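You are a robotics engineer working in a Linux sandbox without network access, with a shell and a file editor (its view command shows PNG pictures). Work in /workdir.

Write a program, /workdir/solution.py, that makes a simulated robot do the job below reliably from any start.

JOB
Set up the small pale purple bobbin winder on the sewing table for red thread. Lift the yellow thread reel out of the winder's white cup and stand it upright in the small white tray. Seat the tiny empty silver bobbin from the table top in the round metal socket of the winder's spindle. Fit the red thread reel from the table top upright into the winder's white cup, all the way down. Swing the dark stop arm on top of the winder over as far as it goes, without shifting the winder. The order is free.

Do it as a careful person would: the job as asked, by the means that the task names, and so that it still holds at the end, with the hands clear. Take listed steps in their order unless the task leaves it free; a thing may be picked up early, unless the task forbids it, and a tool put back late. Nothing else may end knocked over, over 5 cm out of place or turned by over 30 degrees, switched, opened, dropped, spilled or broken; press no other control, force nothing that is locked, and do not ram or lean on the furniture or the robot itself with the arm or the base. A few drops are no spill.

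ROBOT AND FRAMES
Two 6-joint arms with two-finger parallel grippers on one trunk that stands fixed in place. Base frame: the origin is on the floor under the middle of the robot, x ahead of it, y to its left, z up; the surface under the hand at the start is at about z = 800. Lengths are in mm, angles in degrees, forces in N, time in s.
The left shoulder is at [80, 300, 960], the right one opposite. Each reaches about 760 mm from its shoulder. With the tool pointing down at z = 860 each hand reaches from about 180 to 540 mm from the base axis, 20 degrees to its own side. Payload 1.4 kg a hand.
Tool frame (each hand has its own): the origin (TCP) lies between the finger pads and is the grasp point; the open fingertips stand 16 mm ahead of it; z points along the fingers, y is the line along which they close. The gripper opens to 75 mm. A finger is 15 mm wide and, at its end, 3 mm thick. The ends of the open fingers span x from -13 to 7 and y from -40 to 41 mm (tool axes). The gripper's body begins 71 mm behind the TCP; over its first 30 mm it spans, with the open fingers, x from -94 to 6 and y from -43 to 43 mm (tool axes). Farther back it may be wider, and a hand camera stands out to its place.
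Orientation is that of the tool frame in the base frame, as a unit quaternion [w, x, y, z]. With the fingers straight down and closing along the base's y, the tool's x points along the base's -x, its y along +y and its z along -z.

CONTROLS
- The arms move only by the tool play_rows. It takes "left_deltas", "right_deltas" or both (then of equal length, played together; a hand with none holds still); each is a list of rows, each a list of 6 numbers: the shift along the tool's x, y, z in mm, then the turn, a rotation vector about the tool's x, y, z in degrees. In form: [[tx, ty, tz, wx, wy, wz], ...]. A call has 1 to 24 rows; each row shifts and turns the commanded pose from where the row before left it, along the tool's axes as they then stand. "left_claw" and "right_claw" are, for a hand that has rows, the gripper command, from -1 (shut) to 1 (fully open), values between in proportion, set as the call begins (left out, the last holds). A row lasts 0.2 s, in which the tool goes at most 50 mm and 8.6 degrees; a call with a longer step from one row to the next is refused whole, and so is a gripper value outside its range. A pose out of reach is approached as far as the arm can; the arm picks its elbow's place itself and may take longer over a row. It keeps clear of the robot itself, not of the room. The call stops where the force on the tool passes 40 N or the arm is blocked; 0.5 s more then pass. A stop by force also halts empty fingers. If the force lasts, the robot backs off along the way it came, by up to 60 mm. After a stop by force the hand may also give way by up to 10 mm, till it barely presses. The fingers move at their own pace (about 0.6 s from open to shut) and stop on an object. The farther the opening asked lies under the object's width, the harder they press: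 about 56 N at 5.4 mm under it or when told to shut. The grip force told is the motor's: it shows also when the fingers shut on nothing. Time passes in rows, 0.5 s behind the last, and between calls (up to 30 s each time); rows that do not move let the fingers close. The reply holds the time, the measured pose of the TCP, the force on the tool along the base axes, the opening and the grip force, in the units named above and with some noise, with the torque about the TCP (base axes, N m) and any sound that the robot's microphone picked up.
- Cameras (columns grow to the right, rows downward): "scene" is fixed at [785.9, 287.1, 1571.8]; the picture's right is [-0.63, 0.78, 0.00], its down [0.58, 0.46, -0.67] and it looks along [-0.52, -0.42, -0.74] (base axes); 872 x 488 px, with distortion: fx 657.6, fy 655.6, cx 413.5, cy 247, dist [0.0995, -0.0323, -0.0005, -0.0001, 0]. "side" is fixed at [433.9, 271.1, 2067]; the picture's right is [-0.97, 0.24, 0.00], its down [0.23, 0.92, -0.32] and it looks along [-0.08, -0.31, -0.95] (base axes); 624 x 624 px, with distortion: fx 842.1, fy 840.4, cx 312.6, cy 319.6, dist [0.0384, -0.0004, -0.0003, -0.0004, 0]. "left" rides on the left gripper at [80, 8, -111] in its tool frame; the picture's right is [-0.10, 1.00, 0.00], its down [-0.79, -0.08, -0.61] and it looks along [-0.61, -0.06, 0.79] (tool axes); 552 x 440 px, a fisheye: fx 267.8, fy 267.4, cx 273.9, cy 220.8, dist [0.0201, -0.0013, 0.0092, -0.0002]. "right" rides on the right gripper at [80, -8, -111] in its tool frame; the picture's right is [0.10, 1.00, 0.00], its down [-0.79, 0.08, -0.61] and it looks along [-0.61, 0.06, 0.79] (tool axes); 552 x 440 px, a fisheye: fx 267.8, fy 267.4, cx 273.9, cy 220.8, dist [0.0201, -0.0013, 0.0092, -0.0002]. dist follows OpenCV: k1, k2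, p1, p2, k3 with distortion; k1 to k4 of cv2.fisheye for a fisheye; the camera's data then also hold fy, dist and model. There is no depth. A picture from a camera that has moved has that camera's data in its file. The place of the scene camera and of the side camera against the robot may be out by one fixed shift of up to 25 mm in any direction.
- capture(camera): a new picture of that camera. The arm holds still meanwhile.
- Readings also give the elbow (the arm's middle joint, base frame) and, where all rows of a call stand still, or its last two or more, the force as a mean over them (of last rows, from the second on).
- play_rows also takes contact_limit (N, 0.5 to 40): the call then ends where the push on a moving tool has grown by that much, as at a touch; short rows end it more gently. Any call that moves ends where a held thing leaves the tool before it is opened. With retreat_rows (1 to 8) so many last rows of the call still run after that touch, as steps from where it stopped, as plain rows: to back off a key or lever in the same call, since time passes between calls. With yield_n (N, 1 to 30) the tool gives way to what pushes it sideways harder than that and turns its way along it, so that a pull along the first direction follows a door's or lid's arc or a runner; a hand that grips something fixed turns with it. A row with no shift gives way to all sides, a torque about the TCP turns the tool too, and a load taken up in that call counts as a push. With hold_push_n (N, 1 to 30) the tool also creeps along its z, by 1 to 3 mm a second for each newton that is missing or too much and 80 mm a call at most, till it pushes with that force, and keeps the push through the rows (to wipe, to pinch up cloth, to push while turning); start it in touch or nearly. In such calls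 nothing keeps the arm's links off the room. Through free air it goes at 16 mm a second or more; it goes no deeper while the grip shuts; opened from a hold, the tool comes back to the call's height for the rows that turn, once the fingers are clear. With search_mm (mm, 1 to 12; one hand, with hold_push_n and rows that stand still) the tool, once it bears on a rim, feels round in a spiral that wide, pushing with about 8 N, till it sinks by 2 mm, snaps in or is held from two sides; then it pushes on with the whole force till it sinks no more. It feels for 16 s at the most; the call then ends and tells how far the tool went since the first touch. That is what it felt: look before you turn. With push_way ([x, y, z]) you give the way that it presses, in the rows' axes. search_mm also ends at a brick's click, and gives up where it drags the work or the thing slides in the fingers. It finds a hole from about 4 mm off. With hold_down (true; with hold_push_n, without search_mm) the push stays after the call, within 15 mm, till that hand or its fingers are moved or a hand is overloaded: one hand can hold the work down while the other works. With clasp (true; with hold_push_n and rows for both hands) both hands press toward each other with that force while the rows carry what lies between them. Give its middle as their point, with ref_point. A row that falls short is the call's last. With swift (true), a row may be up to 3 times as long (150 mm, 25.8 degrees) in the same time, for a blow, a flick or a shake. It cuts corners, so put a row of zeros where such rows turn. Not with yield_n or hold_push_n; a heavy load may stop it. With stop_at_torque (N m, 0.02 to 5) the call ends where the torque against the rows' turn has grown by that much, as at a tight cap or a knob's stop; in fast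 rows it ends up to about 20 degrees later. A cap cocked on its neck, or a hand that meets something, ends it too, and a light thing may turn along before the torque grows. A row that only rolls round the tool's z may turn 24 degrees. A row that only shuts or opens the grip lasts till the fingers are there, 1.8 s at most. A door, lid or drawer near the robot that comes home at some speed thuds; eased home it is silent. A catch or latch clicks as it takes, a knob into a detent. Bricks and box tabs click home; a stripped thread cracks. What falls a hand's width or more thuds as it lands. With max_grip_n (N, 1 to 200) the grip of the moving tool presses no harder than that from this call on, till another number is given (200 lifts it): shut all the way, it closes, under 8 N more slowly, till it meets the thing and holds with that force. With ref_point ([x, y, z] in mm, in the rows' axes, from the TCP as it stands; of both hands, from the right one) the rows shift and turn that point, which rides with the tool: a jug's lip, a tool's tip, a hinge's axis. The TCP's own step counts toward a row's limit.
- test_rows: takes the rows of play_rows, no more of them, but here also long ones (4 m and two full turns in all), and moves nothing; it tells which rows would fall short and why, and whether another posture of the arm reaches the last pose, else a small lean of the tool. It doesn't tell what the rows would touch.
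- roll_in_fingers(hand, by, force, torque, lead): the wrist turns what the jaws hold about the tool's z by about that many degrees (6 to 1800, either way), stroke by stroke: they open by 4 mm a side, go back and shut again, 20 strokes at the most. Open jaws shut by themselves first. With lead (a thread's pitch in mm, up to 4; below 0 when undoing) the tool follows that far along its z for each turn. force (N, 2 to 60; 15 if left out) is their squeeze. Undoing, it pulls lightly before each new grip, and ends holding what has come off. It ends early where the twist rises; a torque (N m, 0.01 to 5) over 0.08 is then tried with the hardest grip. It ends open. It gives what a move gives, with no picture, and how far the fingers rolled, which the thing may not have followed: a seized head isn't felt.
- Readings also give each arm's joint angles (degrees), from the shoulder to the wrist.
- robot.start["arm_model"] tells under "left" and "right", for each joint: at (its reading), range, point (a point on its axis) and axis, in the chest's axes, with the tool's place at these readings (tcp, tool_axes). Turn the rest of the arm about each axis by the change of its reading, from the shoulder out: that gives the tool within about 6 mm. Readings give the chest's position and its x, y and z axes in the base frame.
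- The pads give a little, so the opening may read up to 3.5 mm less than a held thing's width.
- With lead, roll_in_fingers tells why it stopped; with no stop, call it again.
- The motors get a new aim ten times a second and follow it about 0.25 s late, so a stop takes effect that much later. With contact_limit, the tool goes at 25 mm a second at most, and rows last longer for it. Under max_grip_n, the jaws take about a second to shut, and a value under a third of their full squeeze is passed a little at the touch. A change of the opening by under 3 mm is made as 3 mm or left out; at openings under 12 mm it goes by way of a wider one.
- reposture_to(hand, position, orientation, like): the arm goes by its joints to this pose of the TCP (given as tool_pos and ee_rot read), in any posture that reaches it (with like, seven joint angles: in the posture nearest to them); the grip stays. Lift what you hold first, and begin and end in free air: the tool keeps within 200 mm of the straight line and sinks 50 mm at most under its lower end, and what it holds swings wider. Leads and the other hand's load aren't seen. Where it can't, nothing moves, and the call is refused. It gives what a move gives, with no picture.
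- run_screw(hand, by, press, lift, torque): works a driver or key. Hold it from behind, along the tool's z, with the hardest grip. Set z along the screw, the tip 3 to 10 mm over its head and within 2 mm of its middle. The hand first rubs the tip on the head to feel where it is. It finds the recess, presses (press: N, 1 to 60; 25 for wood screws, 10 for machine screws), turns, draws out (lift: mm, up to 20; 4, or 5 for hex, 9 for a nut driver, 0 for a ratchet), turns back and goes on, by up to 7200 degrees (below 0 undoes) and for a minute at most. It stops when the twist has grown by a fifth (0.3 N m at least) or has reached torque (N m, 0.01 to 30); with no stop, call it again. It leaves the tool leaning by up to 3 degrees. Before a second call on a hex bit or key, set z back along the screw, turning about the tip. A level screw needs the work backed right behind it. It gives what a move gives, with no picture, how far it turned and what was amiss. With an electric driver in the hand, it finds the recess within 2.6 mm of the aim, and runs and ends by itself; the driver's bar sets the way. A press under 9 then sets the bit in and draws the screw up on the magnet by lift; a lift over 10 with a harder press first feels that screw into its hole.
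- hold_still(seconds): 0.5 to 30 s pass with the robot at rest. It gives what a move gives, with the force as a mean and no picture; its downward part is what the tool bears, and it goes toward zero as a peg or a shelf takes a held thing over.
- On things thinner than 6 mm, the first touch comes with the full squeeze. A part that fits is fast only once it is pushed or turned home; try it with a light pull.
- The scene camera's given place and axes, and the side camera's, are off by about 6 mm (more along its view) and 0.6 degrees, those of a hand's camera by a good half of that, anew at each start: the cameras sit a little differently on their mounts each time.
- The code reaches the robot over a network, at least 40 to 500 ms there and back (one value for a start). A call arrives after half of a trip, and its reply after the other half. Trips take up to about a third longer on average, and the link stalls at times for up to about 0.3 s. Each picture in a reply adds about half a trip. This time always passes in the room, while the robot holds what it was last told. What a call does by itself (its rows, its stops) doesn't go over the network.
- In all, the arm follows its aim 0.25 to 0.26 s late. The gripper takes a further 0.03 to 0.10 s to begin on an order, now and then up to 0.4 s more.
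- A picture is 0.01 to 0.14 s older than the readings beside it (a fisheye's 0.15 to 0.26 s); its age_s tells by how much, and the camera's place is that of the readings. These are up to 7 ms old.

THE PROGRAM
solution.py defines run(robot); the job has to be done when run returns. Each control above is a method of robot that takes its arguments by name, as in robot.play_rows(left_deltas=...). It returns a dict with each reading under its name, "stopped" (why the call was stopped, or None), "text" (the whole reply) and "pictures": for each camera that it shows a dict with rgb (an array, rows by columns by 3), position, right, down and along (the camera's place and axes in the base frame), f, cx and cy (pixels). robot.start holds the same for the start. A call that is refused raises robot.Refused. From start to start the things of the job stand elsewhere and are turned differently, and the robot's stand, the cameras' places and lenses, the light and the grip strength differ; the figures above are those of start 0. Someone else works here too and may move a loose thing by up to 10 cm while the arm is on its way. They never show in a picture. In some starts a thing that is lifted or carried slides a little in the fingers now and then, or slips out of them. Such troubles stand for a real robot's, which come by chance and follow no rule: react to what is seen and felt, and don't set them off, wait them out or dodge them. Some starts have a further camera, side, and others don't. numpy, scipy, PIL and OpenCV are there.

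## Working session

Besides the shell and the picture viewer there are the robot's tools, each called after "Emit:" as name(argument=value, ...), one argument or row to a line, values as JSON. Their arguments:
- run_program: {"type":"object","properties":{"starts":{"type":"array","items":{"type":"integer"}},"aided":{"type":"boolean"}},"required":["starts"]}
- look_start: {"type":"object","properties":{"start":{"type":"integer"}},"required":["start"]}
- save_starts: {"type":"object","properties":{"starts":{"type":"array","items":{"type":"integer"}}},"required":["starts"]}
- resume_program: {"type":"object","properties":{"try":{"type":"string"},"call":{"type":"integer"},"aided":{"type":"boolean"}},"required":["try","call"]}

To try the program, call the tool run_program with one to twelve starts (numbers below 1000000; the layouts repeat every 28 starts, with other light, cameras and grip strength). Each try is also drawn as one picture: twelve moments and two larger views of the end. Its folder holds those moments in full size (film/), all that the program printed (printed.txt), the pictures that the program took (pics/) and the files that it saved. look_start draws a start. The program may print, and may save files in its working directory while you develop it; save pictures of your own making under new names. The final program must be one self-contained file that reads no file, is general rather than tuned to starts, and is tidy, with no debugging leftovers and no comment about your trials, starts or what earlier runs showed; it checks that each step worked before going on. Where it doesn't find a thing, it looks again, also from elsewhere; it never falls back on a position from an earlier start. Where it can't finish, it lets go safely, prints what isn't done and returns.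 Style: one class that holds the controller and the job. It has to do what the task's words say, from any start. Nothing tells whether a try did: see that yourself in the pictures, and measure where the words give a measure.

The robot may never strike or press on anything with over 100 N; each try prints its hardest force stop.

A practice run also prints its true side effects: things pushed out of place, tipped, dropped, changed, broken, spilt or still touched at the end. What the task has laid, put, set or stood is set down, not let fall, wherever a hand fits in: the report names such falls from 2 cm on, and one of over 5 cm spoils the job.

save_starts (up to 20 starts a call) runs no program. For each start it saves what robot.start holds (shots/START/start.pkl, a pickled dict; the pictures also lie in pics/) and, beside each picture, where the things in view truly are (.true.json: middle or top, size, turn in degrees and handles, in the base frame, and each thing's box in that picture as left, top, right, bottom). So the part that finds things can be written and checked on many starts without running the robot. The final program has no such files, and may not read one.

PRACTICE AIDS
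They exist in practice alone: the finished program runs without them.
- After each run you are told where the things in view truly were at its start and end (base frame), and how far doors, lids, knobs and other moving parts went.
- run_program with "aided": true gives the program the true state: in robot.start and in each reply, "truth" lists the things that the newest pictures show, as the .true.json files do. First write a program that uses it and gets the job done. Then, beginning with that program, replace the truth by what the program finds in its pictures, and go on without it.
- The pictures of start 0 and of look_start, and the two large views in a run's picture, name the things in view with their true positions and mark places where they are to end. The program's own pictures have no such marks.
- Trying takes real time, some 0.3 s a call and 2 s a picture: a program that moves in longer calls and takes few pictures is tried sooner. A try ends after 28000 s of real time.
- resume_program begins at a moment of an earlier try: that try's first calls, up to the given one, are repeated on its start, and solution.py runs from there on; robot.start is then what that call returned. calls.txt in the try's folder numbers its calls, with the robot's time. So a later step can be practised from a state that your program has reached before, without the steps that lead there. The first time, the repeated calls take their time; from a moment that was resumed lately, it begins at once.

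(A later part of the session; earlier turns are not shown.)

```bash
cd /workdir/dev; wc p2_job.py; sed -n 1,420p p2_job.py
```

```text
  741  4378 37525 p2_job.py


# ---------------------------------------------------------------- the job

# Places to look from: reach and heading from the shoulder, height over the table, tilt.
LOOKOUTS = [(300, 0, 160, 15), (380, 15, 185, 15), (420, 27, 185, 15), (440, 42, 185, 15), (480, 22, 140, 38),
            (300, 40, 160, 15), (380, 50, 150, 30), (520, 48, 150, 30), (480, -5, 150, 25), (260, -8, 150, 10)]
RESTS = {"right": (260, 0, 170, 10), "left": (250, -30, 170, 10)}
CARRYING_HEIGHT, REACH = 135.0, 660.0
# How far the hand may pass the table's edge toward the wall; how far a fixture may overhang its foot.
WALL_GAP, OVERHANG = 15.0, 30.0
# The share of a standing thing's outline that has to lie on edges in the picture.
LEAST_SHARE = {"winder": 0.6, "tray": 0.65, "bobbin": 0.6, "red": 0.42, "yellow": 0.42}

# How each thing is carried. Taking it: its width, the tip's height over its underside, the opening
# that goes round it, and the heights at which the hand looks on the way down. Setting it in its
# holder: the place there, the height that it comes from, how far its far edge dips, how far out
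# it starts, how exactly it is lined up, the step (outward, down) by which it is pressed home, and
# how near the floor it has to be when it is let go. Once it has fallen over: the angles to its
# axis at which the fingers take it, and the lean from which it comes down on its underside.
REEL = dict(width=27.0, tip=30.0, opening=52.0, rises=(45,), dip=0.0, press=(0, 3), down=4.5,
            angles=(55, 128, 110, 90, 72), lean=13.0)
LOADS = {
    "bobbin": SimpleNamespace(width=20.5, tip=6.3, opening=36.0, rises=(45, 18), holder="winder", seat=SOCKET,
                              hover=11.0, dip=8.0, lead=-1.0, across=0.6, press=(2.5, 1), down=2.2,
                              angles=(90, 110, 128), lean=46.0),
    "yellow": SimpleNamespace(**REEL, holder="tray", seat=UP * TRAY_FLOOR, hover=8.0, lead=2.0, across=3.0),
    "red": SimpleNamespace(**REEL, holder="winder", seat=CUP, hover=19.0, lead=1.2, across=1.0),
}
# The hand's tilts for a standing thing, the best first, and the most that it takes on the open table.
TILTS, RIGHTING_TILT = (38, 44, 32, 50, 26, 57), 45.0
# A way to hold a thing: the tool's pose in the thing's frame, the width there, and the opening.
Grasp = namedtuple("Grasp", "tool width opening")
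STEPS = {"bobbin": "the empty bobbin is not seated in the spindle's socket",
         "yellow": "the yellow reel is not standing in the tray",
         "red": "the red reel is not down in the cup",
         "lever": "the stop arm is not swung over"}


def spread_of(name, frame, depth=0.0):
    """How far a thing that is measured anew may be from its noted pose, in shift and in turn."""
    if name not in LOADS:
        return (10, 10, 3, 1, 1, 3) if name == "winder" else (10, 10, 1, 0.3, 0.3, 3)
    if is_fallen(frame):
        return (20, 20, 2, 6, 6, 10) if name in REELS else (20, 20, 1, 1, 1, 10)
    return (0.5, 0.5, 1, 10, 10, 0.01) if name == "bobbin" and depth else (20, 20, 20, 0.1, 0.1, 0.01)


def is_convincing(view, name, fit):
    """Whether a fit shows the thing. A standing reel is known by its colour as well as by its outline."""
    if fit.count < 20:
        return False
    if is_fallen(fit.frame):
        return fit.share > 0.58
    return fit.share > LEAST_SHARE[name] and (name not in REELS or shows_colour(view, name, fit.frame))


def upright_grasp(name, tilt):
    load = LOADS[name]
    return Grasp(hand_pose((-1.5, 0, load.tip), 0, tilt), load.width, load.opening)


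def side_grasps(name):
    """The grasps of a thing on its side. The first stands it up; the others serve to lay it elsewhere."""
    load, height, grasps = LOADS[name], height_of(name), []
    for angle in load.angles:
        slant = level(angle)[0]
        tip = 4.5 - FINGER[0, 2] * max(0, slant), 0, height / 2 - 7 - 10 * slant
        grasps.append(Grasp(hand_pose(tip, 0, angle), load.width, load.width + 15))
    by_ends = Grasp(pose((-12, 3, height / 2), np.c_[LEFT, UP, AHEAD]), height, height + 18)
    return grasps + [by_ends] * (name in REELS)


class Job:
    def __init__(self, robot):
        self.robot, self.reading = robot, robot.start
        self.hands = {side: self.new_hand(side) for side in ("right", "left")}
        self.hand = self.hands["left"]
        self.undone = list(STEPS)
        self.held = self.grasp = self.grip = None
        self.wall = self.room = self.bare = None

    def new_hand(self, side):
        """All that is known of an arm: as told by the robot, and as it proves to be."""
        arm = arm_of(self.reading, side)
        mount = inverse(self.told_pose(side)) @ eye_of(self.reading["pictures"][side])
        return SimpleNamespace(side=side, told=arm, arm=arm, mount=mount, gain=None, aim=arm["rest"],
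                               sag=np.zeros(6), friction=FRICTION, places={})

    @property
    def places(self):
        """The poses of the things, as the working hand has measured them."""
        return self.hand.places

    # ------------------------------------------------------------ readings

    def told_pose(self, side):
        w, x, y, z = self.reading[side + "_ee_rot"]
        return pose(self.reading[side + "_tool_pos"], Rotation.from_quat([x, y, z, w]).as_matrix())

    def angles(self):
        rounded = np.array(self.reading[self.hand.side + "_joint angles"])[JOINTS]
        return rounded + joint_step(self.hand.told, rounded, self.told_pose(self.hand.side), damping=0.05)[0]

    def tool(self):
        return forward(self.hand.arm, self.angles())[0]

    def width(self):
        return self.reading[self.hand.side + "_width"]

    # ------------------------------------------------------------ moving

    def play(self, aims, rest=1, **options):
        """Leads the arm's aim through these joint angles and waits some rows. False if stopped."""
        hand, rows = self.hand, []
        for aim in aims:
            rows += rows_between(hand.told, hand.aim, aim)
            hand.aim = aim
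        rows += [[0.0] * 6] * rest
        for first in range(0, len(rows), 24):
            self.reading = self.robot.play_rows(**{hand.side + "_deltas": rows[first:first + 24]}, **options)
            if self.reading["stopped"]:
                hand.aim = self.angles()
                return False
        return True

    def follow(self, path, learn=True):
        """Moves through joint angles, aiming beyond each by the joint's sag and friction.

        In free air, what is missing at the end teaches both.
        """
        hand, path = self.hand, np.vstack([self.angles(), path])
        steps = np.diff(path, axis=0)
        ways = np.clip(steps / 0.1, -1, 1)
        aims = path[1:] + hand.sag + ways * hand.friction
        if not self.play([aims[0] - steps[0], *aims] if len(aims) > 1 else aims):
            return False
        if learn:
            missing = np.clip(path[-1] - self.angles(), -0.6, 0.6)
            hand.sag = hand.sag + 0.35 * missing
            hand.friction = np.clip(hand.friction + 0.2 * missing * ways[-1], 0, 1.5)
        return True

    def glide(self, *targets, pace=30.0, learn=True):
        """Moves in straight lines through tool poses, so many mm a row."""
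        path, frame = [self.angles()], self.tool()
        for target in targets:
            step = step_between(frame, target)
            count = int(max(np.linalg.norm(step[:3]) / pace, np.linalg.norm(step[3:]) / 5)) + 1
            for share in np.linspace(0, 1, count + 1)[1:]:
                angles = solve_joints(self.hand.arm, nudged(frame, share * step), path[-1])
                if angles is not None:
                    path.append(angles)
            if angles is None:
                return False
            frame = target
        return self.follow(path[1:], learn)

    def joints_for(self, shift, joints):
        """The change of a few joints that shifts the tool; friction keeps the others still."""
        change = np.zeros(6)
        change[joints] = np.linalg.lstsq(forward(self.hand.arm, self.angles())[1][:3, joints], shift, rcond=None)[0]
        return change

    def lower(self, depth):
        """Sinks by the shoulder alone, which keeps the hand true to its line."""
        shares = np.linspace(0, 1, int(depth / 6) + 2)[1:, None]
        return self.follow(self.angles() + shares * self.joints_for(-UP * depth, [1]), learn=False)

    def press(self, shift):
        """Shifts the aim further, whether or not the hand has followed it so far."""
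        return self.play([self.hand.aim + self.joints_for(shift, [0, 1, 2])])

    def rise(self, height):
        return self.glide(shifted(self.tool(), UP * height), pace=8)

    def is_near(self, target, distance):
        return np.linalg.norm(step_between(self.tool(), target)[:3]) < distance

    def settle(self, target, across=1.5, upright=2.0):
        """Brings the tool to a pose, correcting till it is within so many mm across and in height.

        Where it stays far off, something is in its way: it gives up, and drops what the moves have taught.
        """
        learned, far_moves = (self.hand.sag, self.hand.friction), 0
        for _ in range(14):
            miss = step_between(self.tool(), target)
            if np.linalg.norm(miss[:3]) > 5 or np.linalg.norm(miss[3:]) > 2:
                far_moves += 1
                moved = far_moves < 6 and self.glide(target, pace=8) and self.is_near(target, 15)
            elif np.hypot(*miss[:2]) > across or abs(miss[2]) > upright:
                shift = miss[:3] * [1, 1, abs(miss[2]) > upright]
                moved = self.follow([self.angles() + self.joints_for(shift, [0, 1, 3])])
            else:
                return True
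            if not moved:
                self.hand.sag, self.hand.friction = learned
                break
        return False

    def outward(self, point):
        """The heading from the shoulder to a point."""
        return bearing(point - self.hand.arm["points"][0])

    def can_reach(self, target):
        seed = np.array([self.outward(target[:3, 3]), 40, 70, 40, 90, 0])
        return solve_joints(self.hand.arm, target, seed) is not None

    def overhead(self, frame):
        """The pose above this one at carrying height, drawn back as far as the arm's reach demands."""
        tip = apply(frame, TIP)
        high = shifted(frame, UP * max(0, TABLE + CARRYING_HEIGHT - tip[2]))
        drawn_back = (shifted(high, -back * level(self.outward(tip))) for back in range(0, 200, 10))
        return next((target for target in drawn_back if self.can_reach(target)), frame)

    def travel(self, target):
        """Goes to a pose, over the top of all that stands on the table unless it is close by.

        A wide turn of the wrist goes by way of its middle posture.
        """
        step = step_between(self.tool(), target)
        if np.hypot(*step[:2]) < 15 and np.linalg.norm(step[3:]) < 30:
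            return self.glide(target, pace=15)
        start, end = self.overhead(self.tool()), self.overhead(target)
        middle = (apply(start, TIP) + apply(end, TIP)) / 2
        by_way = [self.overhead(hand_pose(middle, self.outward(middle), 15))] * int(np.linalg.norm(step[3:]) > 100)
        return self.glide(start, *by_way, end, target)

    def go_to_lookout(self, reach, heading, height, tilt):
        shoulder = self.hand.arm["points"][0]
        heading *= -np.sign(shoulder[1])
        target = hand_pose([*shoulder[:2], TABLE + height] + reach * level(heading), heading, tilt)
        return (self.room is None or self.clearance(target, 75) > 10) and self.travel(target)

    def set_jaws(self, opening):
        self.play([], rest=4, **{self.hand.side + "_claw": float(np.clip(opening / 38 - 1, -1, 1))})

    def change_to(self, side):
        """Draws the working hand back to its own side and goes on with the other."""
        self.go_to_lookout(*RESTS[self.hand.side])
        self.hand = self.hands[side]

    # ------------------------------------------------------------ seeing

    def picture(self):
        self.play([], rest=1)
        return self.robot.capture(camera=self.hand.side)["pictures"][self.hand.side]

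    def look(self):
        picture, tool = self.picture(), self.tool()
        view = view_of(picture, tool @ self.hand.mount, self.hand.gain)
        return covered(view, [apply(tool, solid) for solid in gripper_solids(self.width())])

    def look_at(self, point):
        """Looks at a point from just over it, or from as far short of it as is needed to stay clear."""
        heading = self.outward(point)
        poses = (self.overhead(hand_pose(point - back * level(heading), heading, 36)) for back in range(0, 300, 30))
        self.travel(next((frame for frame in poses if self.clearance(frame, 75) > 10), self.tool()))
        return self.look()

    def adjust_camera(self):
        """Balances the colours on the table, and finds the camera's true place from the fingers."""
        hand, picture = self.hand, self.picture()
        view = view_of(picture, self.tool() @ hand.mount, 1.0)
        below = apply(self.tool(), TIP) * [1, 1, 0] + box_points((0, -90, TABLE), (120, 90, TABLE), 12)
        gain = WOOD / np.median(sample(view["rgb"], project(view, below)[None])[0], axis=0)
        view, rows = view_of(picture, hand.mount, gain), finger_outline(self.width())
        start = scan_outline(view, lambda eye: rows, np.eye(4), grid((AHEAD, 8, 1), (LEFT, 8, 1), (UP, 8, 2)))
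        fit = fit_outline(view, lambda eye: rows, start, (5, 5, 5, 0.4, 0.4, 0.4), expected=np.eye(4))
        if fit.share > 0.6:
            hand.mount, hand.gain = inverse(fit.frame) @ hand.mount, gain
        return fit.share > 0.6

    def calibrate(self):
        """Learns the arm's true joint zeros from views of the winder, and takes stock of the table."""
        hand, views, sightings = self.hand, [], []
        for lookout in LOOKOUTS:
            if self.go_to_lookout(*lookout) and (hand.gain is not None or self.adjust_camera()):
                views.append((self.angles(), self.look()))
                frame = spot_winder(views[-1][1]).frame
                if frame is not None:
                    sightings.append((self.angles(), inverse(views[-1][1]["eye"]) @ frame))
            if len(sightings) >= 4 and len(views) >= 5:
                break
        if len(sightings) < 3:
            return False
        seen = forward(hand.told, sightings[-1][0])[0] @ hand.mount @ sightings[-1][1]
        guess = standing([*seen[:2, 3], TABLE], bearing(seen[:3, 0]))
        hand.arm, self.places["winder"] = calibrated(hand.told, hand.mount, sightings, guess)
        views = [{**view, "eye": forward(hand.arm, angles)[0] @ hand.mount} for angles, view in views]
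        for name in ("yellow", "tray", "red", "bobbin"):
            self.note(name, best_of(self.spot(view, name, fallen=False) for view in views))
        if self.room is None:
            self.wall, self.room, self.bare = table_map([self.without(view, self.places) for view in views])
        return True

    def without(self, view, names):
        """The view with these things hidden, and what the hand holds."""
        solids = [apply(self.places[name], box_points(middle - half, middle + half))
                  for name in names for middle, half in boxes_of(name)]
        return covered(view, solids + ([solid_of(self.held, self.tool() @ self.grip)] if self.held else []), margin=4)

    def depth_of(self, name, frame):
        """How deep a thing at this pose is sunk in the socket or the cup."""
        local = apply(inverse(self.places["winder"]), frame[:3, 3])
        return max([0] + [rim - local[2] for middle, rim in ((SOCKET, SOCKET_RIM), (CUP, CUP_RIM))
                          if name in LOADS and np.hypot(*(local - middle)[:2]) < 10])

    def guesses(self, view, name, fallen):
        """Poses near which a thing may be, each with the view to try it in and how far to seek round it.

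        A load may be on the table, in the tray or on the winder.
        """
        if name in REELS:
            yield view, standing(apply(self.places["winder"], CUP)), 4
        shoulders = np.array([hand.arm["points"][0] for hand in self.hands.values()])
        for base, height in ((None, 0), ("tray", TRAY_FLOOR), ("winder", BODY_TOP)):
            if base is not None and not (name in LOADS and base in self.places):
                continue
            where = self.without(view, set(self.places) - {name, base})
            for point in patches(where, name, TABLE + height):
                if np.hypot(*(shoulders - point).T[:2]).min() > REACH or base and (
                        gap_to(point[None], base, self.places[base]) > 12):
                    continue
                if name == "tray":
                    yield from ((where, standing(point, yaw), 24) for yaw in range(-90, 90, 10))
                else:
                    yield where, standing(point), 14
                if fallen and name in LOADS and (name, base) != ("bobbin", "winder"):
                    yield from ((where, lying(name, point, yaw), 12) for yaw in range(0, 180, 15))

    def spot(self, view, name, fallen=True):
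        """The best fit of a thing anywhere in the picture, standing or, if that is allowed, fallen."""
        view, fits = self.without(view, []), []
        if name == "winder":
            return spot_winder(view)
        for where, guess, far in self.guesses(view, name, fallen):
            outline = sunk(KINDS[name][0], self.depth_of(name, guess))
            start = scan_outline(where, outline, guess, grid((AHEAD, far, 2), (LEFT, far, 2)))
            upright = 20, 20, 0.5, 0.1, 0.1, 10 if name == "tray" else 0.01
            fit = fit_outline(where, outline, start, spread_of(name, guess) if is_fallen(guess) else upright)
            if fit.count >= 30 and is_convincing(where, name, fit) and not (
                    name == "bobbin" and self.depth_of(name, fit.frame)):
                fits.append(fit)
        return best_of(fits)

    def note(self, name, fit):
        """Notes where a thing was found, with a standing one set plumb. False if it was not found."""
        if fit.count:
            point = fit.frame[:3, 3]
            yaw = self.outward(point) if name in LOADS else bearing(fit.frame[:3, 0])
            self.places[name] = fit.frame if is_fallen(fit.frame) else standing(point, yaw)
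        return fit.count > 0

    def find(self, name):
        """Looks for a thing from where the hand is, then from each lookout, and makes sure from close by."""
        if name != "winder":
            self.places.pop(name, None)
        for lookout in (None, *LOOKOUTS):
            fit = self.spot(self.look(), name) if lookout is None or self.go_to_lookout(*lookout) else NO_FIT
            if fit.count and self.note(name, self.spot(self.look_at(middle_of(name, fit.frame)), name)):
                if name in REELS:
                    self.find_top(name)
                return True
        return False

    def find_top(self, name):
        """Looks at one end of a reel, and turns its noted pose over if its top is the other way."""
        noted, top, bottom = self.places[name], None, None
        for aside in (0, 140, -140):
            view = self.look_at(middle_of(name, noted) + aside * noted[:3, 2] * [1, 1, 0])
            if self.track(view, name):
                top, bottom = (shows_hole(view, end) for end in (self.places[name], flipped(name, self.places[name])))
            if top is not None or bottom is not None:
                break
        self.places[name] = flipped(name, noted) if top is False or bottom else noted

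    def track(self, view, name, far=10):
        """Measures a thing anew near its noted place. False if it is not there."""
        noted, view = self.places[name], self.without(view, [])
        depth = self.depth_of(name, noted)
        outline = sunk(KINDS[name][0], depth)
        start = scan_outline(view, outline, noted, grid((AHEAD, far, 1), (LEFT, far, 1)))
        fit = fit_outline(view, outline, start, spread_of(name, noted, depth), expected=noted)
        if not is_convincing(view, name, fit):
            return False
        self.places[name] = fit.frame
        return True

    def still_held(self):
        return self.width() > self.grasp.width - 6

    def track_held(self, view, far):
        """Measures how the held thing sits in the fingers, which keep it in their middle. False if it is not made out.

        It is taken to have slid far or tipped only where that fits much better.
        """
        tool, outline = self.tool(), KINDS[self.held][0]
        hand = standing(apply(tool, TIP), bearing(np.cross(tool[:3, 1], UP)))
        view, noted = {**view, "eye": inverse(hand) @ view["eye"]}, inverse(hand) @ tool @ self.grip

        def fit_near(frame, spread):
            start = scan_outline(view, outline, frame, grid((UP, far, 0.5)))
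            return fit_outline(view, outline, start, spread, (3, 2, 1.5), frame)

        fit = fit_near(noted, (0.7, 0.01, 3, 0.01, 1, 0.01))
        if fit.share < 0.6:
            slid = best_of(fit_near(pose(axes=turn(LEFT * tip)) @ shifted(noted, -UP * drop), (3, 0.01, 3, 0.01, 5, 0.01))
                           for drop in np.arange(0, LOADS[self.held].tip, 6) for tip in (0, 12, -12))
            fit = slid if slid.share > fit.share + 0.2 and slid.count > fit.count else fit
        if fit.share > 0.5 and fit.count > 15:
            self.grip = inverse(tool) @ hand @ fit.frame
        return fit.share > 0.3

    def lever_angle(self, view):
        """How far the stop arm is swung. None if it is not made out."""
        winder = self.places["winder"]
        fit = best_of(fit_outline(view, lever_outline, lever_at(winder, angle), (0.2, 0.2, 0.2, 0.01, 0.01, 10))
                      for angle in range(0, 40, 4))
        return -bearing((inverse(winder) @ fit.frame)[:3, 0]) if fit.share > 0.55 and fit.count > 10 else None
```

```bash
cd /workdir/dev; sed -n 420,760p p2_job.py; cat tail.py; cat mk.sh; cat shim.py; cat f_drop.py
```

```text
        return -bearing((inverse(winder) @ fit.frame)[:3, 0]) if fit.share > 0.55 and fit.count > 10 else None

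    # ------------------------------------------------------------ planning

    def home_of(self, name):
        """Where the middle of a thing's underside is to end."""
        return apply(self.places[LOADS[name].holder], LOADS[name].seat)

    def clearance(self, tool, opening, but=None):
        """The least gap between the hand and the wall, the fixtures and the things, or its body and the table."""
        camera = self.hand.mount[:3, 3] + box_points((-18,) * 3, (18,) * 3, 3)
        local = np.vstack(gripper_solids(opening) + [camera])
        points = apply(tool, local)
        gaps = [gap_to(points, name, frame) for name, frame in self.places.items() if name != but]
        return min(*gaps, points[local[:, 2] < -40, 2].min() - TABLE, points[:, 1].min() - self.wall + WALL_GAP,
                   cell_values(self.room, points).min() - OVERHANG)

    def gets_at(self, name, frame, grasp, gap):
        """Whether the hand reaches a thing at this pose with this grasp, and keeps a gap to all else."""
        tool = frame @ grasp.tool
        return (apply(tool, np.vstack(gripper_solids(grasp.opening)))[:, 2].min() > solid_of(name, frame)[:, 2].min()
                and self.clearance(tool, grasp.opening, name) > gap
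                and all(self.can_reach(shifted(tool, UP * rise)) for rise in (0, 45)))

    def facing(self, name, point, grasp, gap, dip=0.0):
        """The thing upright on a point, turned so that the hand gets at it from as near behind as can be."""
        frames = (pose(point, turn(UP * (self.outward(point) + swing)) @ turn(LEFT * dip))
                  for swing in (0, 8, -8, 16, -16, 25, -25, 35, -35, 50, -50))
        return next((frame for frame in frames if self.gets_at(name, frame, grasp, gap)), None)

    def rolled(self, name, frame, grasp, gap):
        """The thing's frame turned about its axis, as little as will let the hand get at it."""
        frames = (frame @ pose(axes=turn(UP * roll)) for roll in (0, 12, -12, 22, -22, 38, -38))
        return next((frame for frame in frames if self.gets_at(name, frame, grasp, gap)), None)

    def plan(self, name, goal, dip=0.0):
        """The frame of a standing thing and the grasp by which it can be brought to a goal, or None."""
        for gap, tilt in itertools.product((12, 6, 2), TILTS):
            grasp = upright_grasp(name, tilt)
            frame = self.facing(name, self.places[name][:3, 3], grasp, gap)
            if frame is not None and self.facing(name, goal, grasp, 2, dip) is not None:
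                return frame, grasp
        return None

    def free_spots(self, name, near):
        """Some places on the bare table that are well clear of all else, the nearest first."""
        spots = CELLS[::10, ::10].reshape(-1, 3) + UP * TABLE
        spots = spots[(cell_values(self.bare, spots) > 50) & (cell_values(self.room, spots) > 90)]
        spots = spots[np.linalg.norm(spots - self.hands["right"].arm["points"][0], axis=1) < 540]
        others = [(other, frame) for other, frame in self.places.items() if other != name]
        return list(itertools.islice((spot for spot in spots[np.argsort(np.linalg.norm(spots - near, axis=1))]
                                      if all(gap_to(spot[None], *other) > 60 for other in others)), 0, 60, 3))

    def resting_place(self, name, grasp, near):
        """Where a thing in this grasp can be set on the table: upright if the grasp allows it, or else
        lying so that it can be stood up from there. None if there is no such place."""
        load, lean = LOADS[name], max(0, 180 - lean_of(grasp.tool) - RIGHTING_TILT)
        if lean < load.lean:
            on_edge = UP * load.width / 2 * level(lean)[1]
            frames = (self.facing(name, spot + on_edge, grasp, 4, lean) for spot in self.free_spots(name, near))
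        else:
            near, righting = self.hand.arm["points"][0] + 300 * AHEAD, side_grasps(name)[0]
            laid = (lying(name, spot, yaw) for spot in self.free_spots(name, near) for yaw in range(0, 360, 30))
            frames = (self.rolled(name, frame, grasp, 8) for frame in laid if self.gets_at(name, frame, righting, 15))
        return next((frame for frame in frames if frame is not None), None)

    def ways_to_take(self, name):
        """The frames and grasps by which the hand gets at a thing, whichever way up it is."""
        noted = self.places[name]
        grasps = side_grasps(name) if 45 < lean_of(noted) < 135 else [upright_grasp(name, tilt) for tilt in TILTS]
        for gap, grasp, over in itertools.product((6, 1), grasps, (False, True)):
            frame = self.rolled(name, flipped(name, noted) if over else noted, grasp, gap)
            if frame is not None and over and name in REELS:
                yield flipped(name, frame), grasp._replace(tool=flipped(name, np.eye(4)) @ grasp.tool)
            elif frame is not None:
                yield frame, grasp

    # ------------------------------------------------------------ handling

    def pick(self, name, frame, grasp):
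        """Takes a thing, measuring it again at each stage of the way down."""
        self.places[name], rises, sightings = frame, LOADS[name].rises, []

        def above(rise):
            return shifted(self.places[name] @ grasp.tool, UP * rise)

        self.set_jaws(grasp.opening)
        self.travel(above(rises[0]))
        for rise in (*rises, 0, 0):
            there = self.settle(above(rise), *((2, 3) if rise else (1.2, 0.9)))
            view = self.look()
            if not there or not self.track(view, name, 8 if sightings else 24):
                del self.places[name]
                return False
            sightings.append((view["eye"][:3, 3], self.places[name][:3, 3]))
            axes = (self.places[name] if is_fallen(frame) else frame)[:3, :3]
            self.places[name] = pose(crossing(sightings, frame[2, 3]), axes)
        self.set_jaws(0)
        taken = self.places.pop(name)
        if abs(self.width() - grasp.width) > 5:
            self.set_jaws(grasp.opening)
            return False
        self.held, self.grasp, self.grip = name, grasp, inverse(self.tool()) @ taken
        self.grip[1, 3] -= middle_of(name, self.grip)[1]
        self.rise(25)
        return self.still_held()

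    def release(self):
        """Takes the push off the held thing, lets go of it and lifts the hand clear."""
        self.held = None
        self.follow([self.angles()], learn=False)
        self.set_jaws(self.grasp.width + 10)
        self.rise(45)

    def insert(self, name, frame):
        """Lowers the held thing into its holder, turned as in the frame. True once it is seen to be down.

        The bobbin goes in with its far edge first, and is slid outward till the socket's wall stops it.
        """
        load, way = LOADS[name], level(bearing(frame[:3, 0]))

        def above(rise):
            return pose(self.home_of(name) + UP * rise + load.lead * way, frame[:3, :3]) @ inverse(self.grip)

        def measure(far=0):
            view = self.look()
            return self.still_held() and (not far or self.track_held(view, far)) and self.track(view, load.holder, 12)

        if not (self.travel(above(load.hover + 22)) and measure(8)):
            return False
        for _ in range(4):
            self.settle(above(load.hover), load.across, 1.5)
            if not (self.is_near(above(load.hover), 5) and measure()):
                return False
            if np.hypot(*step_between(self.tool(), above(load.hover))[:2]) < load.across + 0.2:
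                break
        self.lower(load.hover + 3)
        for slack in (0, 1, 1, 1):
            if not measure():
                return False
            if (self.tool() @ self.grip)[2, 3] < self.home_of(name)[2] + load.down + slack:
                return True
            self.press(load.press[0] * way - load.press[1] * UP)
        return False

    def put(self, name):
        """Sets the held thing in its holder, which is sought anew after each failure."""
        load = LOADS[name]
        self.track_held(self.look(), 4)
        for _ in range(3):
            frame = self.facing(name, self.home_of(name), self.grasp, 2, load.dip)
            if frame is None:
                return False
            if self.insert(name, frame):
                self.release()
                self.places[name] = standing(self.home_of(name))
                return True
            self.glide(self.overhead(self.tool()), pace=10)
            if not (self.still_held() and (self.track(self.look(), load.holder) or self.find(load.holder))):
                return False
        return False

    def free_hand(self):
        """Sets what the hand may still hold on a free spot of the table."""
        name = self.held
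        frame = self.resting_place(name, self.grasp, self.tool()[:3, 3]) if name and self.still_held() else None
        if frame is not None:
            self.travel(shifted(frame @ inverse(self.grip), UP * 30))
            if self.still_held():
                self.settle(shifted(frame @ inverse(self.grip), UP * 8), 3, 2)
                self.lower(15)
                self.release()
        if name and not self.still_held():
            self.held = None

    def move_out(self, name):
        """Brings a thing to the open table, and a fallen one a stage nearer to standing. False if it can't."""
        for frame, grasp in self.ways_to_take(name):
            if self.resting_place(name, grasp, frame[:3, 3]) is not None:
                self.pick(name, frame, grasp)
                self.free_hand()
                return True
        return False

    def fetch(self, name):
        """Has the left hand bring a thing to where the right hand gets at it. False if it can't."""
        self.change_to("left")
        tried = ("winder" in self.places or self.calibrate()) and self.find(name) and self.move_out(name)
        self.change_to("right")
        self.places.pop(name, None)
        return tried

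    def tamp(self):
        """Strokes a bobbin that hangs on the socket's rim down into it, with the shut fingers."""
        heading = self.outward(self.home_of("bobbin"))

        def above(rise):
            return hand_pose(self.home_of("bobbin") + UP * (BOBBIN_HEIGHT + rise) - 4 * level(heading), heading, 36)

        self.set_jaws(0)
        if self.travel(above(25)) and self.track(self.look(), "winder") and self.settle(above(8)):
            self.lower(10)
            for way in (0, 120, 240):
                self.press(3 * level(heading + way))
        self.rise(45)

    def carry(self, name):
        """Brings a thing to its holder. One that has fallen over or is out of reach is first moved."""
        load = LOADS[name]
        for _ in range(6):
            if self.held or not all(thing in self.places or self.find(thing) for thing in (load.holder, name)):
                return
            if name == "bobbin" and self.depth_of(name, self.places[name]):
                self.tamp()
                return
            fallen = is_fallen(self.places[name])
            plan = None if fallen else self.plan(name, self.home_of(name), load.dip)
            if plan is None:
                if not (fallen and self.move_out(name) or self.fetch(name)):
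                    return
            elif self.pick(name, *plan) and self.put(name):
                return
            self.free_hand()

    def swing_lever(self):
        """Pushes the stop arm over with the shut fingers, in steps that shrink, till it gives no more."""
        heading = bearing(self.places["winder"][:3, 0]) - 12
        way = level(heading + 90)

        def beside(angle, rise):
            return hand_pose(apply(lever_at(self.places["winder"], angle), (-54, -22, rise - 1.5)), heading, 36)

        def measure():
            view = self.look()
            return self.lever_angle(view) if self.track(view, "winder", 12) else None

        self.set_jaws(0)
        self.travel(beside(0, 45))
        angle = measure()
        if angle is None:
            return
        self.settle(beside(angle, 0))
        self.glide(shifted(self.tool(), 6 * way), pace=4, learn=False)
        aimed = self.tool()[:3, 3] @ way
        for _ in range(16):
            seen = measure()
            at_stop = seen is not None and LEVER_TRAVEL - 3 < seen < angle + 0.5
            if at_stop or aimed - self.tool()[:3, 3] @ way > 8:
                break
            angle, step = (angle, 2.5) if seen is None else (seen, np.clip(0.7 * (LEVER_TRAVEL - 2 - seen), 2.5, 8))
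            aimed += step
            self.press(way * step)
        self.glide(shifted(self.tool(), -8 * way), pace=4, learn=False)
        self.rise(45)

    # ------------------------------------------------------------ checking

    def is_home(self, name):
        """Whether a thing's noted place is in its holder."""
        load = LOADS[name]
        if name not in self.places or load.holder not in self.places:
            return False
        off = np.abs(apply(inverse(self.places[load.holder]), self.places[name][:3, 3]) - load.seat)
        limits = {"bobbin": (3, 3, 2.5), "red": (7, 7, 5), "yellow": (*TRAY_HALF - 10, 6)}[name]
        return (off < limits).all() and lean_of(self.places[name]) < 8

    def inspect(self, step):
        """Takes a close look at the result of a step."""
        holder = "winder" if step == "lever" else LOADS[step].holder
        for _ in range(2):
            if holder not in self.places and not self.find(holder):
                return False
            point = apply(self.places[holder], PIVOT + LEVER_MIDDLE) if step == "lever" else self.home_of(step)
            view = self.look_at(point)
            if self.track(view, holder, 12):
                break
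            self.find(holder)
        else:
            return False
        if step == "lever":
            angle = self.lever_angle(view)
            return angle is not None and angle > LEVER_TRAVEL - 1.2
        self.places[step] = standing(self.home_of(step))
        if step == "bobbin":
            gap, face = socket_shades(view, self.places["winder"])
            if gap < 0.52:
                return gap < face / 2 and self.track(view, step, 0) and self.is_home(step)
        elif self.track(view, step, 16 if step == "yellow" else 2):
            if shows_hole(view, self.places[step]) is not False:
                return self.is_home(step)
        del self.places[step]
        return False

    def work(self):
        """Does the steps, checking each, and then checks them all once more."""
        for _ in range(2):
            for step in list(self.undone):
                for _ in range(3):
                    if step == "lever":
                        self.swing_lever()
                    elif step != "red" or "yellow" not in self.undone:
                        self.carry(step)
                    if self.inspect(step):
                        self.undone.remove(step)
                        break
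            self.undone = [step for step in STEPS if step in self.undone or not self.inspect(step)]
            if not self.undone:
                break

    def run(self):
        try:
            self.change_to("right")
            if self.calibrate():
                self.work()
            else:
                print("The winder was not found.")
            self.go_to_lookout(*RESTS["right"])
        except self.robot.Refused as refusal:
            print("A move was refused:", refusal)
            self.free_hand()
        for step in self.undone:
            print("Not done:", STEPS[step])


def run(robot):
    Job(robot).run()
#!/bin/sh
cd /workdir/dev; cat p1_helpers.py p2_job.py ${1:-shim.py} $2 > ../solution.py; python -m pyflakes ../solution.py 2>/dev/null | grep -v "imported but unused"; python -c "import ast;ast.parse(open('/workdir/solution.py').read())"


import pickle, time, traceback
np.set_printoptions(precision=1, suppress=True, linewidth=200)
LAST = [None]; _fit = fit_outline
def fit_outline(*a, **k):
    r = _fit(*a, **k); LAST[0] = (round(float(r[1]), 2), r[2]); return r
class Spy:
    def __init__(s, robot):
        s.r = robot; s.start = robot.start; s.Refused = robot.Refused; s.job = None; s.calls = []; s.n = 0
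    def __getattr__(s, k):
        f = getattr(s.r, k)
        def g(**kw):
            r = f(**kw); s.n += 1
            if k == 'play_rows' and r['stopped']: s.job.say('STOPPED', r['stopped'], force=True)
            if k == 'play_rows' and 'heard' in r['text'].lower() + str(r.keys()): s.job.say('SOUND', [l for l in r['text'].split('\n') if 'heard' in l.lower()])
            s.last = r
            return r
        return g
def traced(name, force=False):
    def f(s, *a, **k):
        s.say('>', name, *[x for x in a if isinstance(x, (str, float, int))]); r = getattr(Job, name)(s, *a, **k)
        s.say('<', name, *[x for x in a if isinstance(x, str)], r, force=force and r is False); return r
    return f
class Dev(Job):
    def __init__(s, robot):
        spy = Spy(robot); spy.job = s; s.log = []; s.moves = []; s.lines = []; s.truth = None
        super().__init__(spy)
    def say(s, *a, force=False):
        line = ' '.join(str(np.round(x, 2)) if isinstance(x, (float, np.floating)) else str(x) for x in a)
        s.lines.append(f"[{s.robot.n} v{len(s.log) - 1} t{s.reading['t']:.0f}] " + line)
        if force: print(s.lines[-1])
    def picture(s):
        p = super().picture(); s.truth = s.robot.last.get('truth')
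        s.log.append(dict(p=dict(p), side=s.hand.side, q=s.angles(), tool=s.tool(), mount=s.hand.mount, gain=s.hand.gain, width=s.width(), truth=s.truth,
                          places=dict(s.places), held=s.held, grip=s.grip, n=s.robot.n, force=s.reading[s.hand.side + '_force']))
        return p
    def follow(s, path, learn=True):
        q0 = s.angles(); tr = np.c_[s.hand.sag, s.hand.friction]; a0 = s.hand.aim
        ok = super().follow(path, learn)
        s.moves.append(dict(q0=q0, path=np.array(path), q=s.angles(), aim=s.hand.aim, aim0=a0, trail=tr, learn=learn, side=s.hand.side, force=s.reading[s.hand.side + '_force'], n=s.robot.n))
        return ok
    def settle(s, target, *a, **k):
        n = len(s.moves); ok = super().settle(target, *a, **k)
        if not ok or len(s.moves) - n > 5: s.say('settle', len(s.moves) - n, step_between(target, s.tool()), ok)
        return ok
    def true(s, name):
        T = s.truth or []; cup = [t for t in T if t['name'] == 'winder reel cup' and 'top' in t]
        if cup: s.origin = np.array(cup[0]['top']) - CUP
        me = apply(inverse(s.places[LOADS[name].holder]), (s.tool() @ s.grip if s.held == name else s.places[name])[:3, 3]) - LOADS[name].seat
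        c = [t for t in T if t['name'] == {'bobbin': 'empty bobbin'}.get(name, 'thread reel') and 'centre' in t]
        if not c or not hasattr(s, 'origin') or name == 'yellow': return f'me {me}'
        t = min(c, key=lambda t: np.linalg.norm(t['centre'][:2] - s.origin[:2] - LOADS[name].seat[:2] - me[:2]))
        return f"me {me} true {np.r_[t['centre'][:2], t['foot_top_z'][0]] - s.origin - LOADS[name].seat} tilt {t['tilt']}"
    def track(s, view, name, *a):
        old = s.places[name]; ok = super().track(view, name, *a)
        s.say('track', name, ok, s.places[name][:3, 3], step_between(old, s.places[name])[:3], s.fit, 'lean %.0f' % lean_of(s.places[name]) if name in LOADS else '', s.true(s.held) if s.held else '')
        return ok
    def track_held(s, view, far):
        old = s.grip; ok = super().track_held(view, far); T = s.tool(); a = inverse(T @ old) @ T @ s.grip
        s.say('held', s.held, 'w', s.width(), step_between(np.eye(4), a)[[0, 2, 4]], s.fit, 'tip', apply(inverse(s.grip), TIP), ok); return ok
    def spot(s, view, name, fallen=True):
        f = super().spot(view, name, fallen); s.say('spot', name, *([f.frame[:3, 3], 'lean %.0f' % lean_of(f.frame), float(f.share), f.count, round(f.distance)] if f.count else ['none'])); return f
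    def plan(s, name, *a):
        r = super().plan(name, *a); s.say('plan', name, s.hand.side, (round(bearing(r[0][:3, 0])), round(180 - lean_of(r[1].tool))) if r else None); return r
    def resting_place(s, name, grasp, near):
        r = super().resting_place(name, grasp, near)
        s.say('resting', name, 'angle %.0f' % (180 - lean_of(grasp.tool)), *([middle_of(name, r), 'lean %.0f' % lean_of(r)] if r is not None else [None])); return r
    def find_top(s, name):
        super().find_top(name); s.say('top', name, s.places[name][:3, 2], [(t['centre'], t['tilt'], t['yaw']) for t in s.truth or [] if t['name'] == 'thread reel' and np.linalg.norm(t['centre'] - middle_of(name, s.places[name])) < 40])
    def lever_angle(s, view):
        a = super().lever_angle(view)
        t = [t for t in s.truth or [] if 'stop arm' in t['name']]
        s.say('lever', a, apply(inverse(s.places['winder']), apply(s.tool(), TIP)), s.reading[s.hand.side + '_force'], {k: v for k, v in t[0].items() if k == 'now'} if t else '')
        return a
    def calibrate(s):
        r = super().calibrate(); s.say('cal', r, s.hand.told['rest'] - s.hand.arm['rest'], s.wall); return r
    pick = traced('pick', True); put = traced('put', True); inspect = traced('inspect', True); find = traced('find', True); fetch = traced('fetch')
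    free_hand = traced('free_hand'); move_out = traced('move_out'); tamp = traced('tamp'); swing_lever = traced('swing_lever'); release = traced('release')
    @property
    def fit(s): return LAST[0]
    def save(s):
        pickle.dump(dict(log=s.log, moves=s.moves, hands={k: vars(h) for k, h in s.hands.items()}, room=s.room, wall=s.wall, bare=s.bare), open('log.pkl', 'wb'))
        open('say.txt', 'w').write('\n'.join(s.lines) + '\n')
def run(robot):
    j = Dev(robot)
    try: j.run()
    finally: j.save()


DROP = ['bobbin', 'yellow', 'red']
_travel = Dev.travel; _put = Dev.put; ARMED = []
def put(s, name):
    if name in DROP: DROP.remove(name); ARMED.append(name)
    return _put(s, name)
def travel(s, target):
    if not ARMED: return _travel(s, target)
    name = ARMED.pop()
    rng = np.random.default_rng(int(abs(s.robot.start['left_tool_pos'][0]) * 10 + abs(s.robot.start['right_tool_pos'][1]) * 1000) + len(name))
    a, b = s.overhead(s.tool()), s.overhead(target); share = rng.uniform(-0.25, 1.0)
    mid = nudged(a, max(share, 0) * step_between(a, b)) if share > 0 else nudged(a, -share * 3 * step_between(a, s.tool()))
    s.glide(*([a] if share > 0 else []), mid)
    s.say('DROP', name, float(share), s.tool()[:3, 3], force=True)
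    s.set_jaws(s.grasp.width + 4); s.set_jaws(0); s.hand.aim = s.angles()
    return False
Dev.put = put; Dev.travel = travel
```

```bash
cd /workdir/dev; cat dr.sh sm.sh st.sh; ./dr.sh 023_start29 red 60
```

```text
#!/bin/sh
# dr.sh RUN name [lines]: log after the drop of a thing
sed -n "/DROP $2/,/< put $2 True/p" /workdir/runs/$1/say.txt | grep -v -E '\] (>|track winder)|free_hand|release|settle' | sed -E 's/ +/ /g; s/\[ /[/g' | cut -c1-125 | head -${3:-40}
#!/bin/sh
# short view of a say.txt
grep -v -E '^\S+ \S+ \S+ (spot|>)' /workdir/runs/$1*/say.txt | grep -E "${2:-.}" | sed -E 's/ +/ /g; s/\[ /[/g' | cut -c1-140
#!/bin/sh
# per start: large in-hand changes, number of looks per put, bobbin's last states
for d in /workdir/runs/$1_start*; do python - "$d" <<'P'
import re,sys
L=open(sys.argv[1]+'/say.txt').read().split('\n'); out=[]; n=0; last=[]
for l in L:
    m=re.search(r'held (\w+) w ([\d.]+) \[([^]]*)\] \(([\d.]+)',l)
    if m:
        v=[float(x) for x in m[3].split()]
        if abs(v[0])>1.8 or abs(v[1])>1.8 or abs(v[2])>3 or float(m[4])<0.5: out.append(f'HELD {m[1]} {v} {m[4]}')
    if '> put' in l: n=0; last=[]
    if 'me [' in l: n+=1; last.append(re.search(r'me \[([^]]*)\]',l)[1].split()[2])
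    m=re.search(r'< put (\w+) (\w+)',l)
    if m: out.append(f'{m[1][0]}:'+','.join(last))
    if re.search(r'fetch|free_hand|> find|settle',l) and '<' not in l: out.append(re.sub(r' +',' ',l.split('] ',1)[1])[:45])
print(sys.argv[1].split('start')[-1],' '.join(out))
P
done
[201 v41 t213] DROP red 0.61 [585. -152.8 950.6]
[204 v41 t218] < put red False
[206 v42 t219] spot red none
[209 v43 t223] spot red [585. -222. 799.9] lean 0 0.89 49 429
[212 v44 t227] spot red [591.2 -216.6 799.5] lean 0 0.86 64 246
[215 v45 t230] track red True [591.6 -216.8 798.8] [0.4 -0.2 -0.7] (0.88, 65) lean 0 
[215 v45 t230] top red [0. -0. -1.] [([588.0, -221.0, 828.0], 180, 12.0)]
[215 v45 t230] < find red True
[215 v45 t230] resting red angle 142 None
[215 v45 t230] resting red angle 136 None
[215 v45 t230] resting red angle 148 None
[215 v45 t230] resting red angle 130 None
[215 v45 t230] resting red angle 154 None
[215 v45 t230] resting red angle 123 None
[215 v45 t230] resting red angle 142 None
[215 v45 t230] resting red angle 136 None
[215 v45 t230] resting red angle 148 None
[215 v45 t230] resting red angle 130 None
[215 v45 t230] resting red angle 154 None
[215 v45 t230] resting red angle 123 None
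[215 v45 t230] < move_out red False
[233 v51 t265] spot yellow [431.3 -109.1 800.2] lean 0 0.71 50 522
[233 v51 t265] spot yellow [431.3 -112.7 800.2] lean 0 0.7 52 468
[233 v51 t265] spot yellow [432.2 -114. 800.3] lean 0 0.73 54 412
[233 v51 t265] spot yellow [433. -114.9 800.4] lean 0 0.73 54 368
[233 v51 t265] spot yellow [434.4 -115.2 800.9] lean 0 0.8 59 353
[233 v51 t265] spot tray [426.5 -110.4 799.8] lean 0 0.79 30 521
[233 v51 t265] spot tray [426.9 -113.4 799.7] lean 0 0.68 32 467
[233 v51 t265] spot tray [427.8 -114.5 799.5] lean 0 0.92 44 412
[233 v51 t265] spot tray [428.5 -115.5 799.5] lean 0 0.87 46 367
[233 v51 t265] spot tray [429.5 -114. 799.5] lean 0 0.98 46 352
[233 v51 t265] spot red none
[233 v51 t265] spot red none
[233 v51 t265] spot red none
[233 v51 t265] spot red [596.2 -226.9 799.9] lean 0 0.85 33 508
[233 v51 t265] spot red none
[233 v51 t265] spot bobbin [588.1 -101. 854.6] lean 0 0.66 44 566
[233 v51 t265] spot bobbin none
[233 v51 t265] spot bobbin none
[233 v51 t265] spot bobbin none
[233 v51 t265] spot bobbin none
[233 v51 t265] cal True [0. 0.3 -0.1 -0.9 1.1 1.7] -430.0
[235 v52 t268] spot red none
[238 v53 t272] spot red none
[241 v54 t276] spot red none
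[244 v55 t279] spot red none
[247 v56 t282] spot red [595. -225.7 799.9] lean 0 1.0 39 512
[250 v57 t286] spot red [597.9 -229.1 800.2] lean 0 0.93 39 365
[253 v58 t289] track red True [592.2 -224.1 803.5] [-5.7 5. 3.4] (0.64, 47) lean 0 
[253 v58 t289] top red [-0. -0. -1.] [([588.0, -221.0, 828.0], 180, 12.0)]
[253 v58 t289] < find red True
[253 v58 t289] < move_out red False
[254 v58 t295] < fetch red False
[257 v59 t299] track red False [590.5 -29.5 857.3] [0. 0. 0.] (0.17, 8) lean 0 
[257 v59 t299] < inspect red False
[259 v60 t300] spot red none
[262 v61 t305] spot red [585.5 -220.6 800. ] lean 0 0.84 43 430
[265 v62 t309] spot red [591.1 -217.3 799.8] lean 0 0.88 65 240
[268 v63 t311] track red True [590.8 -216.6 799.7] [-0.3 0.8 -0. ] (0.86, 64) lean 0 
[268 v63 t311] top red [0. -0. -1.] [([588.0, -221.0, 828.0], 180, 12.0)]
```

```bash
cd /workdir/dev; cat w15.py; cat lib.py | head -60; grep -h "resting" ../runs/02[0-3]_start*/say.txt | grep -E "angle 1[2-5]" | sed -E 's/^\[[^]]*\] //' | sort | uniq -c | sort -rn | head -30
```

```text
from lib import *
import time
class R: start=pickle.load(open('/workdir/shots/0/start.pkl','rb'))
def job(L,l):
    j=Job(R); j.hand=j.hands['right']; j.hand.arm=L['hands']['right']['arm']; j.hand.mount=L['hands']['right']['mount']; j.places.update(l['places']); j.room,j.wall,j.bare=L['room'],L['wall'],L['bare']; return j
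if __name__=='__main__':
  for run,nm,rng in (('021_start29','bobbin',range(11,18)),('021_start36','bobbin',range(14,21)),('021_start35','yellow',range(26,35)),('021_start36','yellow',range(54,63))):
    L=load(f'/workdir/runs/{run}/log.pkl'); print(run,nm)
    for i in rng:
        V,T,l=view(L,i); j=job(L,l); j.places.pop(nm,None); t=time.time(); f=j.spot(V,nm)
        print('  ',i,*([middle_of(nm,f.frame).round(),round(lean_of(f.frame)),round(f.share,2),f.count,round(f.distance)] if f.count else ['-']),round(time.time()-t,1))
import pickle, sys
for f in ('p1_helpers','p2_job'): exec(open(f'/workdir/dev/{f}.py').read())
np.set_printoptions(precision=2, suppress=True, linewidth=200)
import glob
def load(run):
    p=glob.glob(f'/workdir/runs/{run}*/log.pkl')[0] if '/' not in run else run
    return pickle.load(open(p,'rb'))
def view(L,i,cover=True):
    l=L['log'][i]; H=L['hands'][l['side']]; T=forward(H['arm'],l['q'])[0]
    V=view_of(l['p'],T@H['mount'],H['gain'])
    if cover: V=covered(V,[apply(T,s) for s in gripper_solids(l['width'])])
    return V,T,l
def crop(V,centre,half=60,k=5,marks=(),hid=True,gamma=1.0):
    c=project(V,np.array(centre,float)) if len(centre)==3 else np.array(centre)
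    x0,y0=int(c[0])-half,int(c[1])-half
    im=np.clip(255*(np.clip(V['rgb'],0,255)/255)**gamma,0,255).astype(np.uint8)[...,::-1].copy()
    M=np.array([[k,0,-k*x0+ (k-1)/2],[0,k,-k*y0+(k-1)/2]],float)
    o=cv2.warpAffine(im,M,(2*half*k,2*half*k),flags=cv2.INTER_CUBIC)
    if hid:
        h=cv2.warpAffine(V['hidden'],M,(2*half*k,2*half*k),flags=cv2.INTER_NEAREST)
        o[cv2.morphologyEx(h,cv2.MORPH_GRADIENT,np.ones((2,2)))>0]=(255,0,255)
    for px,col in marks:
        for p in np.atleast_2d(px):
            if len(p)==0: continue
            q=M@np.r_[p,1]; cv2.circle(o,(int(round(q[0])),int(round(q[1]))),1,col,-1)
    return o
def outl(V,name,frame,col=(0,255,0)):
    o=KINDS[name][0] if isinstance(name,str) else name
    return (lay_out(V,o,frame)[1],col)
def sheet(ims,cols=3,name='m.png'):
    h=max(i.shape[0] for i in ims); w=max(i.shape[1] for i in ims)
    ims=[cv2.copyMakeBorder(i,0,h-i.shape[0]+2,0,w-i.shape[1]+2,cv2.BORDER_CONSTANT) for i in ims]
    while len(ims)%cols: ims.append(0*ims[0])
    cv2.imwrite('/workdir/dev/'+name,np.vstack([np.hstack(ims[i:i+cols]) for i in range(0,len(ims),cols)]))
     15 resting bobbin angle 128 [ 380.  -300.   810.3] lean 90
     12 resting red angle 154 None
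     12 resting red angle 148 None
     12 resting red angle 142 None
     12 resting red angle 136 None
     12 resting red angle 130 None
     12 resting red angle 123 None
      5 resting red angle 128 [ 400.  -240.   814.3] lean 90
      1 resting red angle 125 [ 400.  -240.   814.3] lean 90
```

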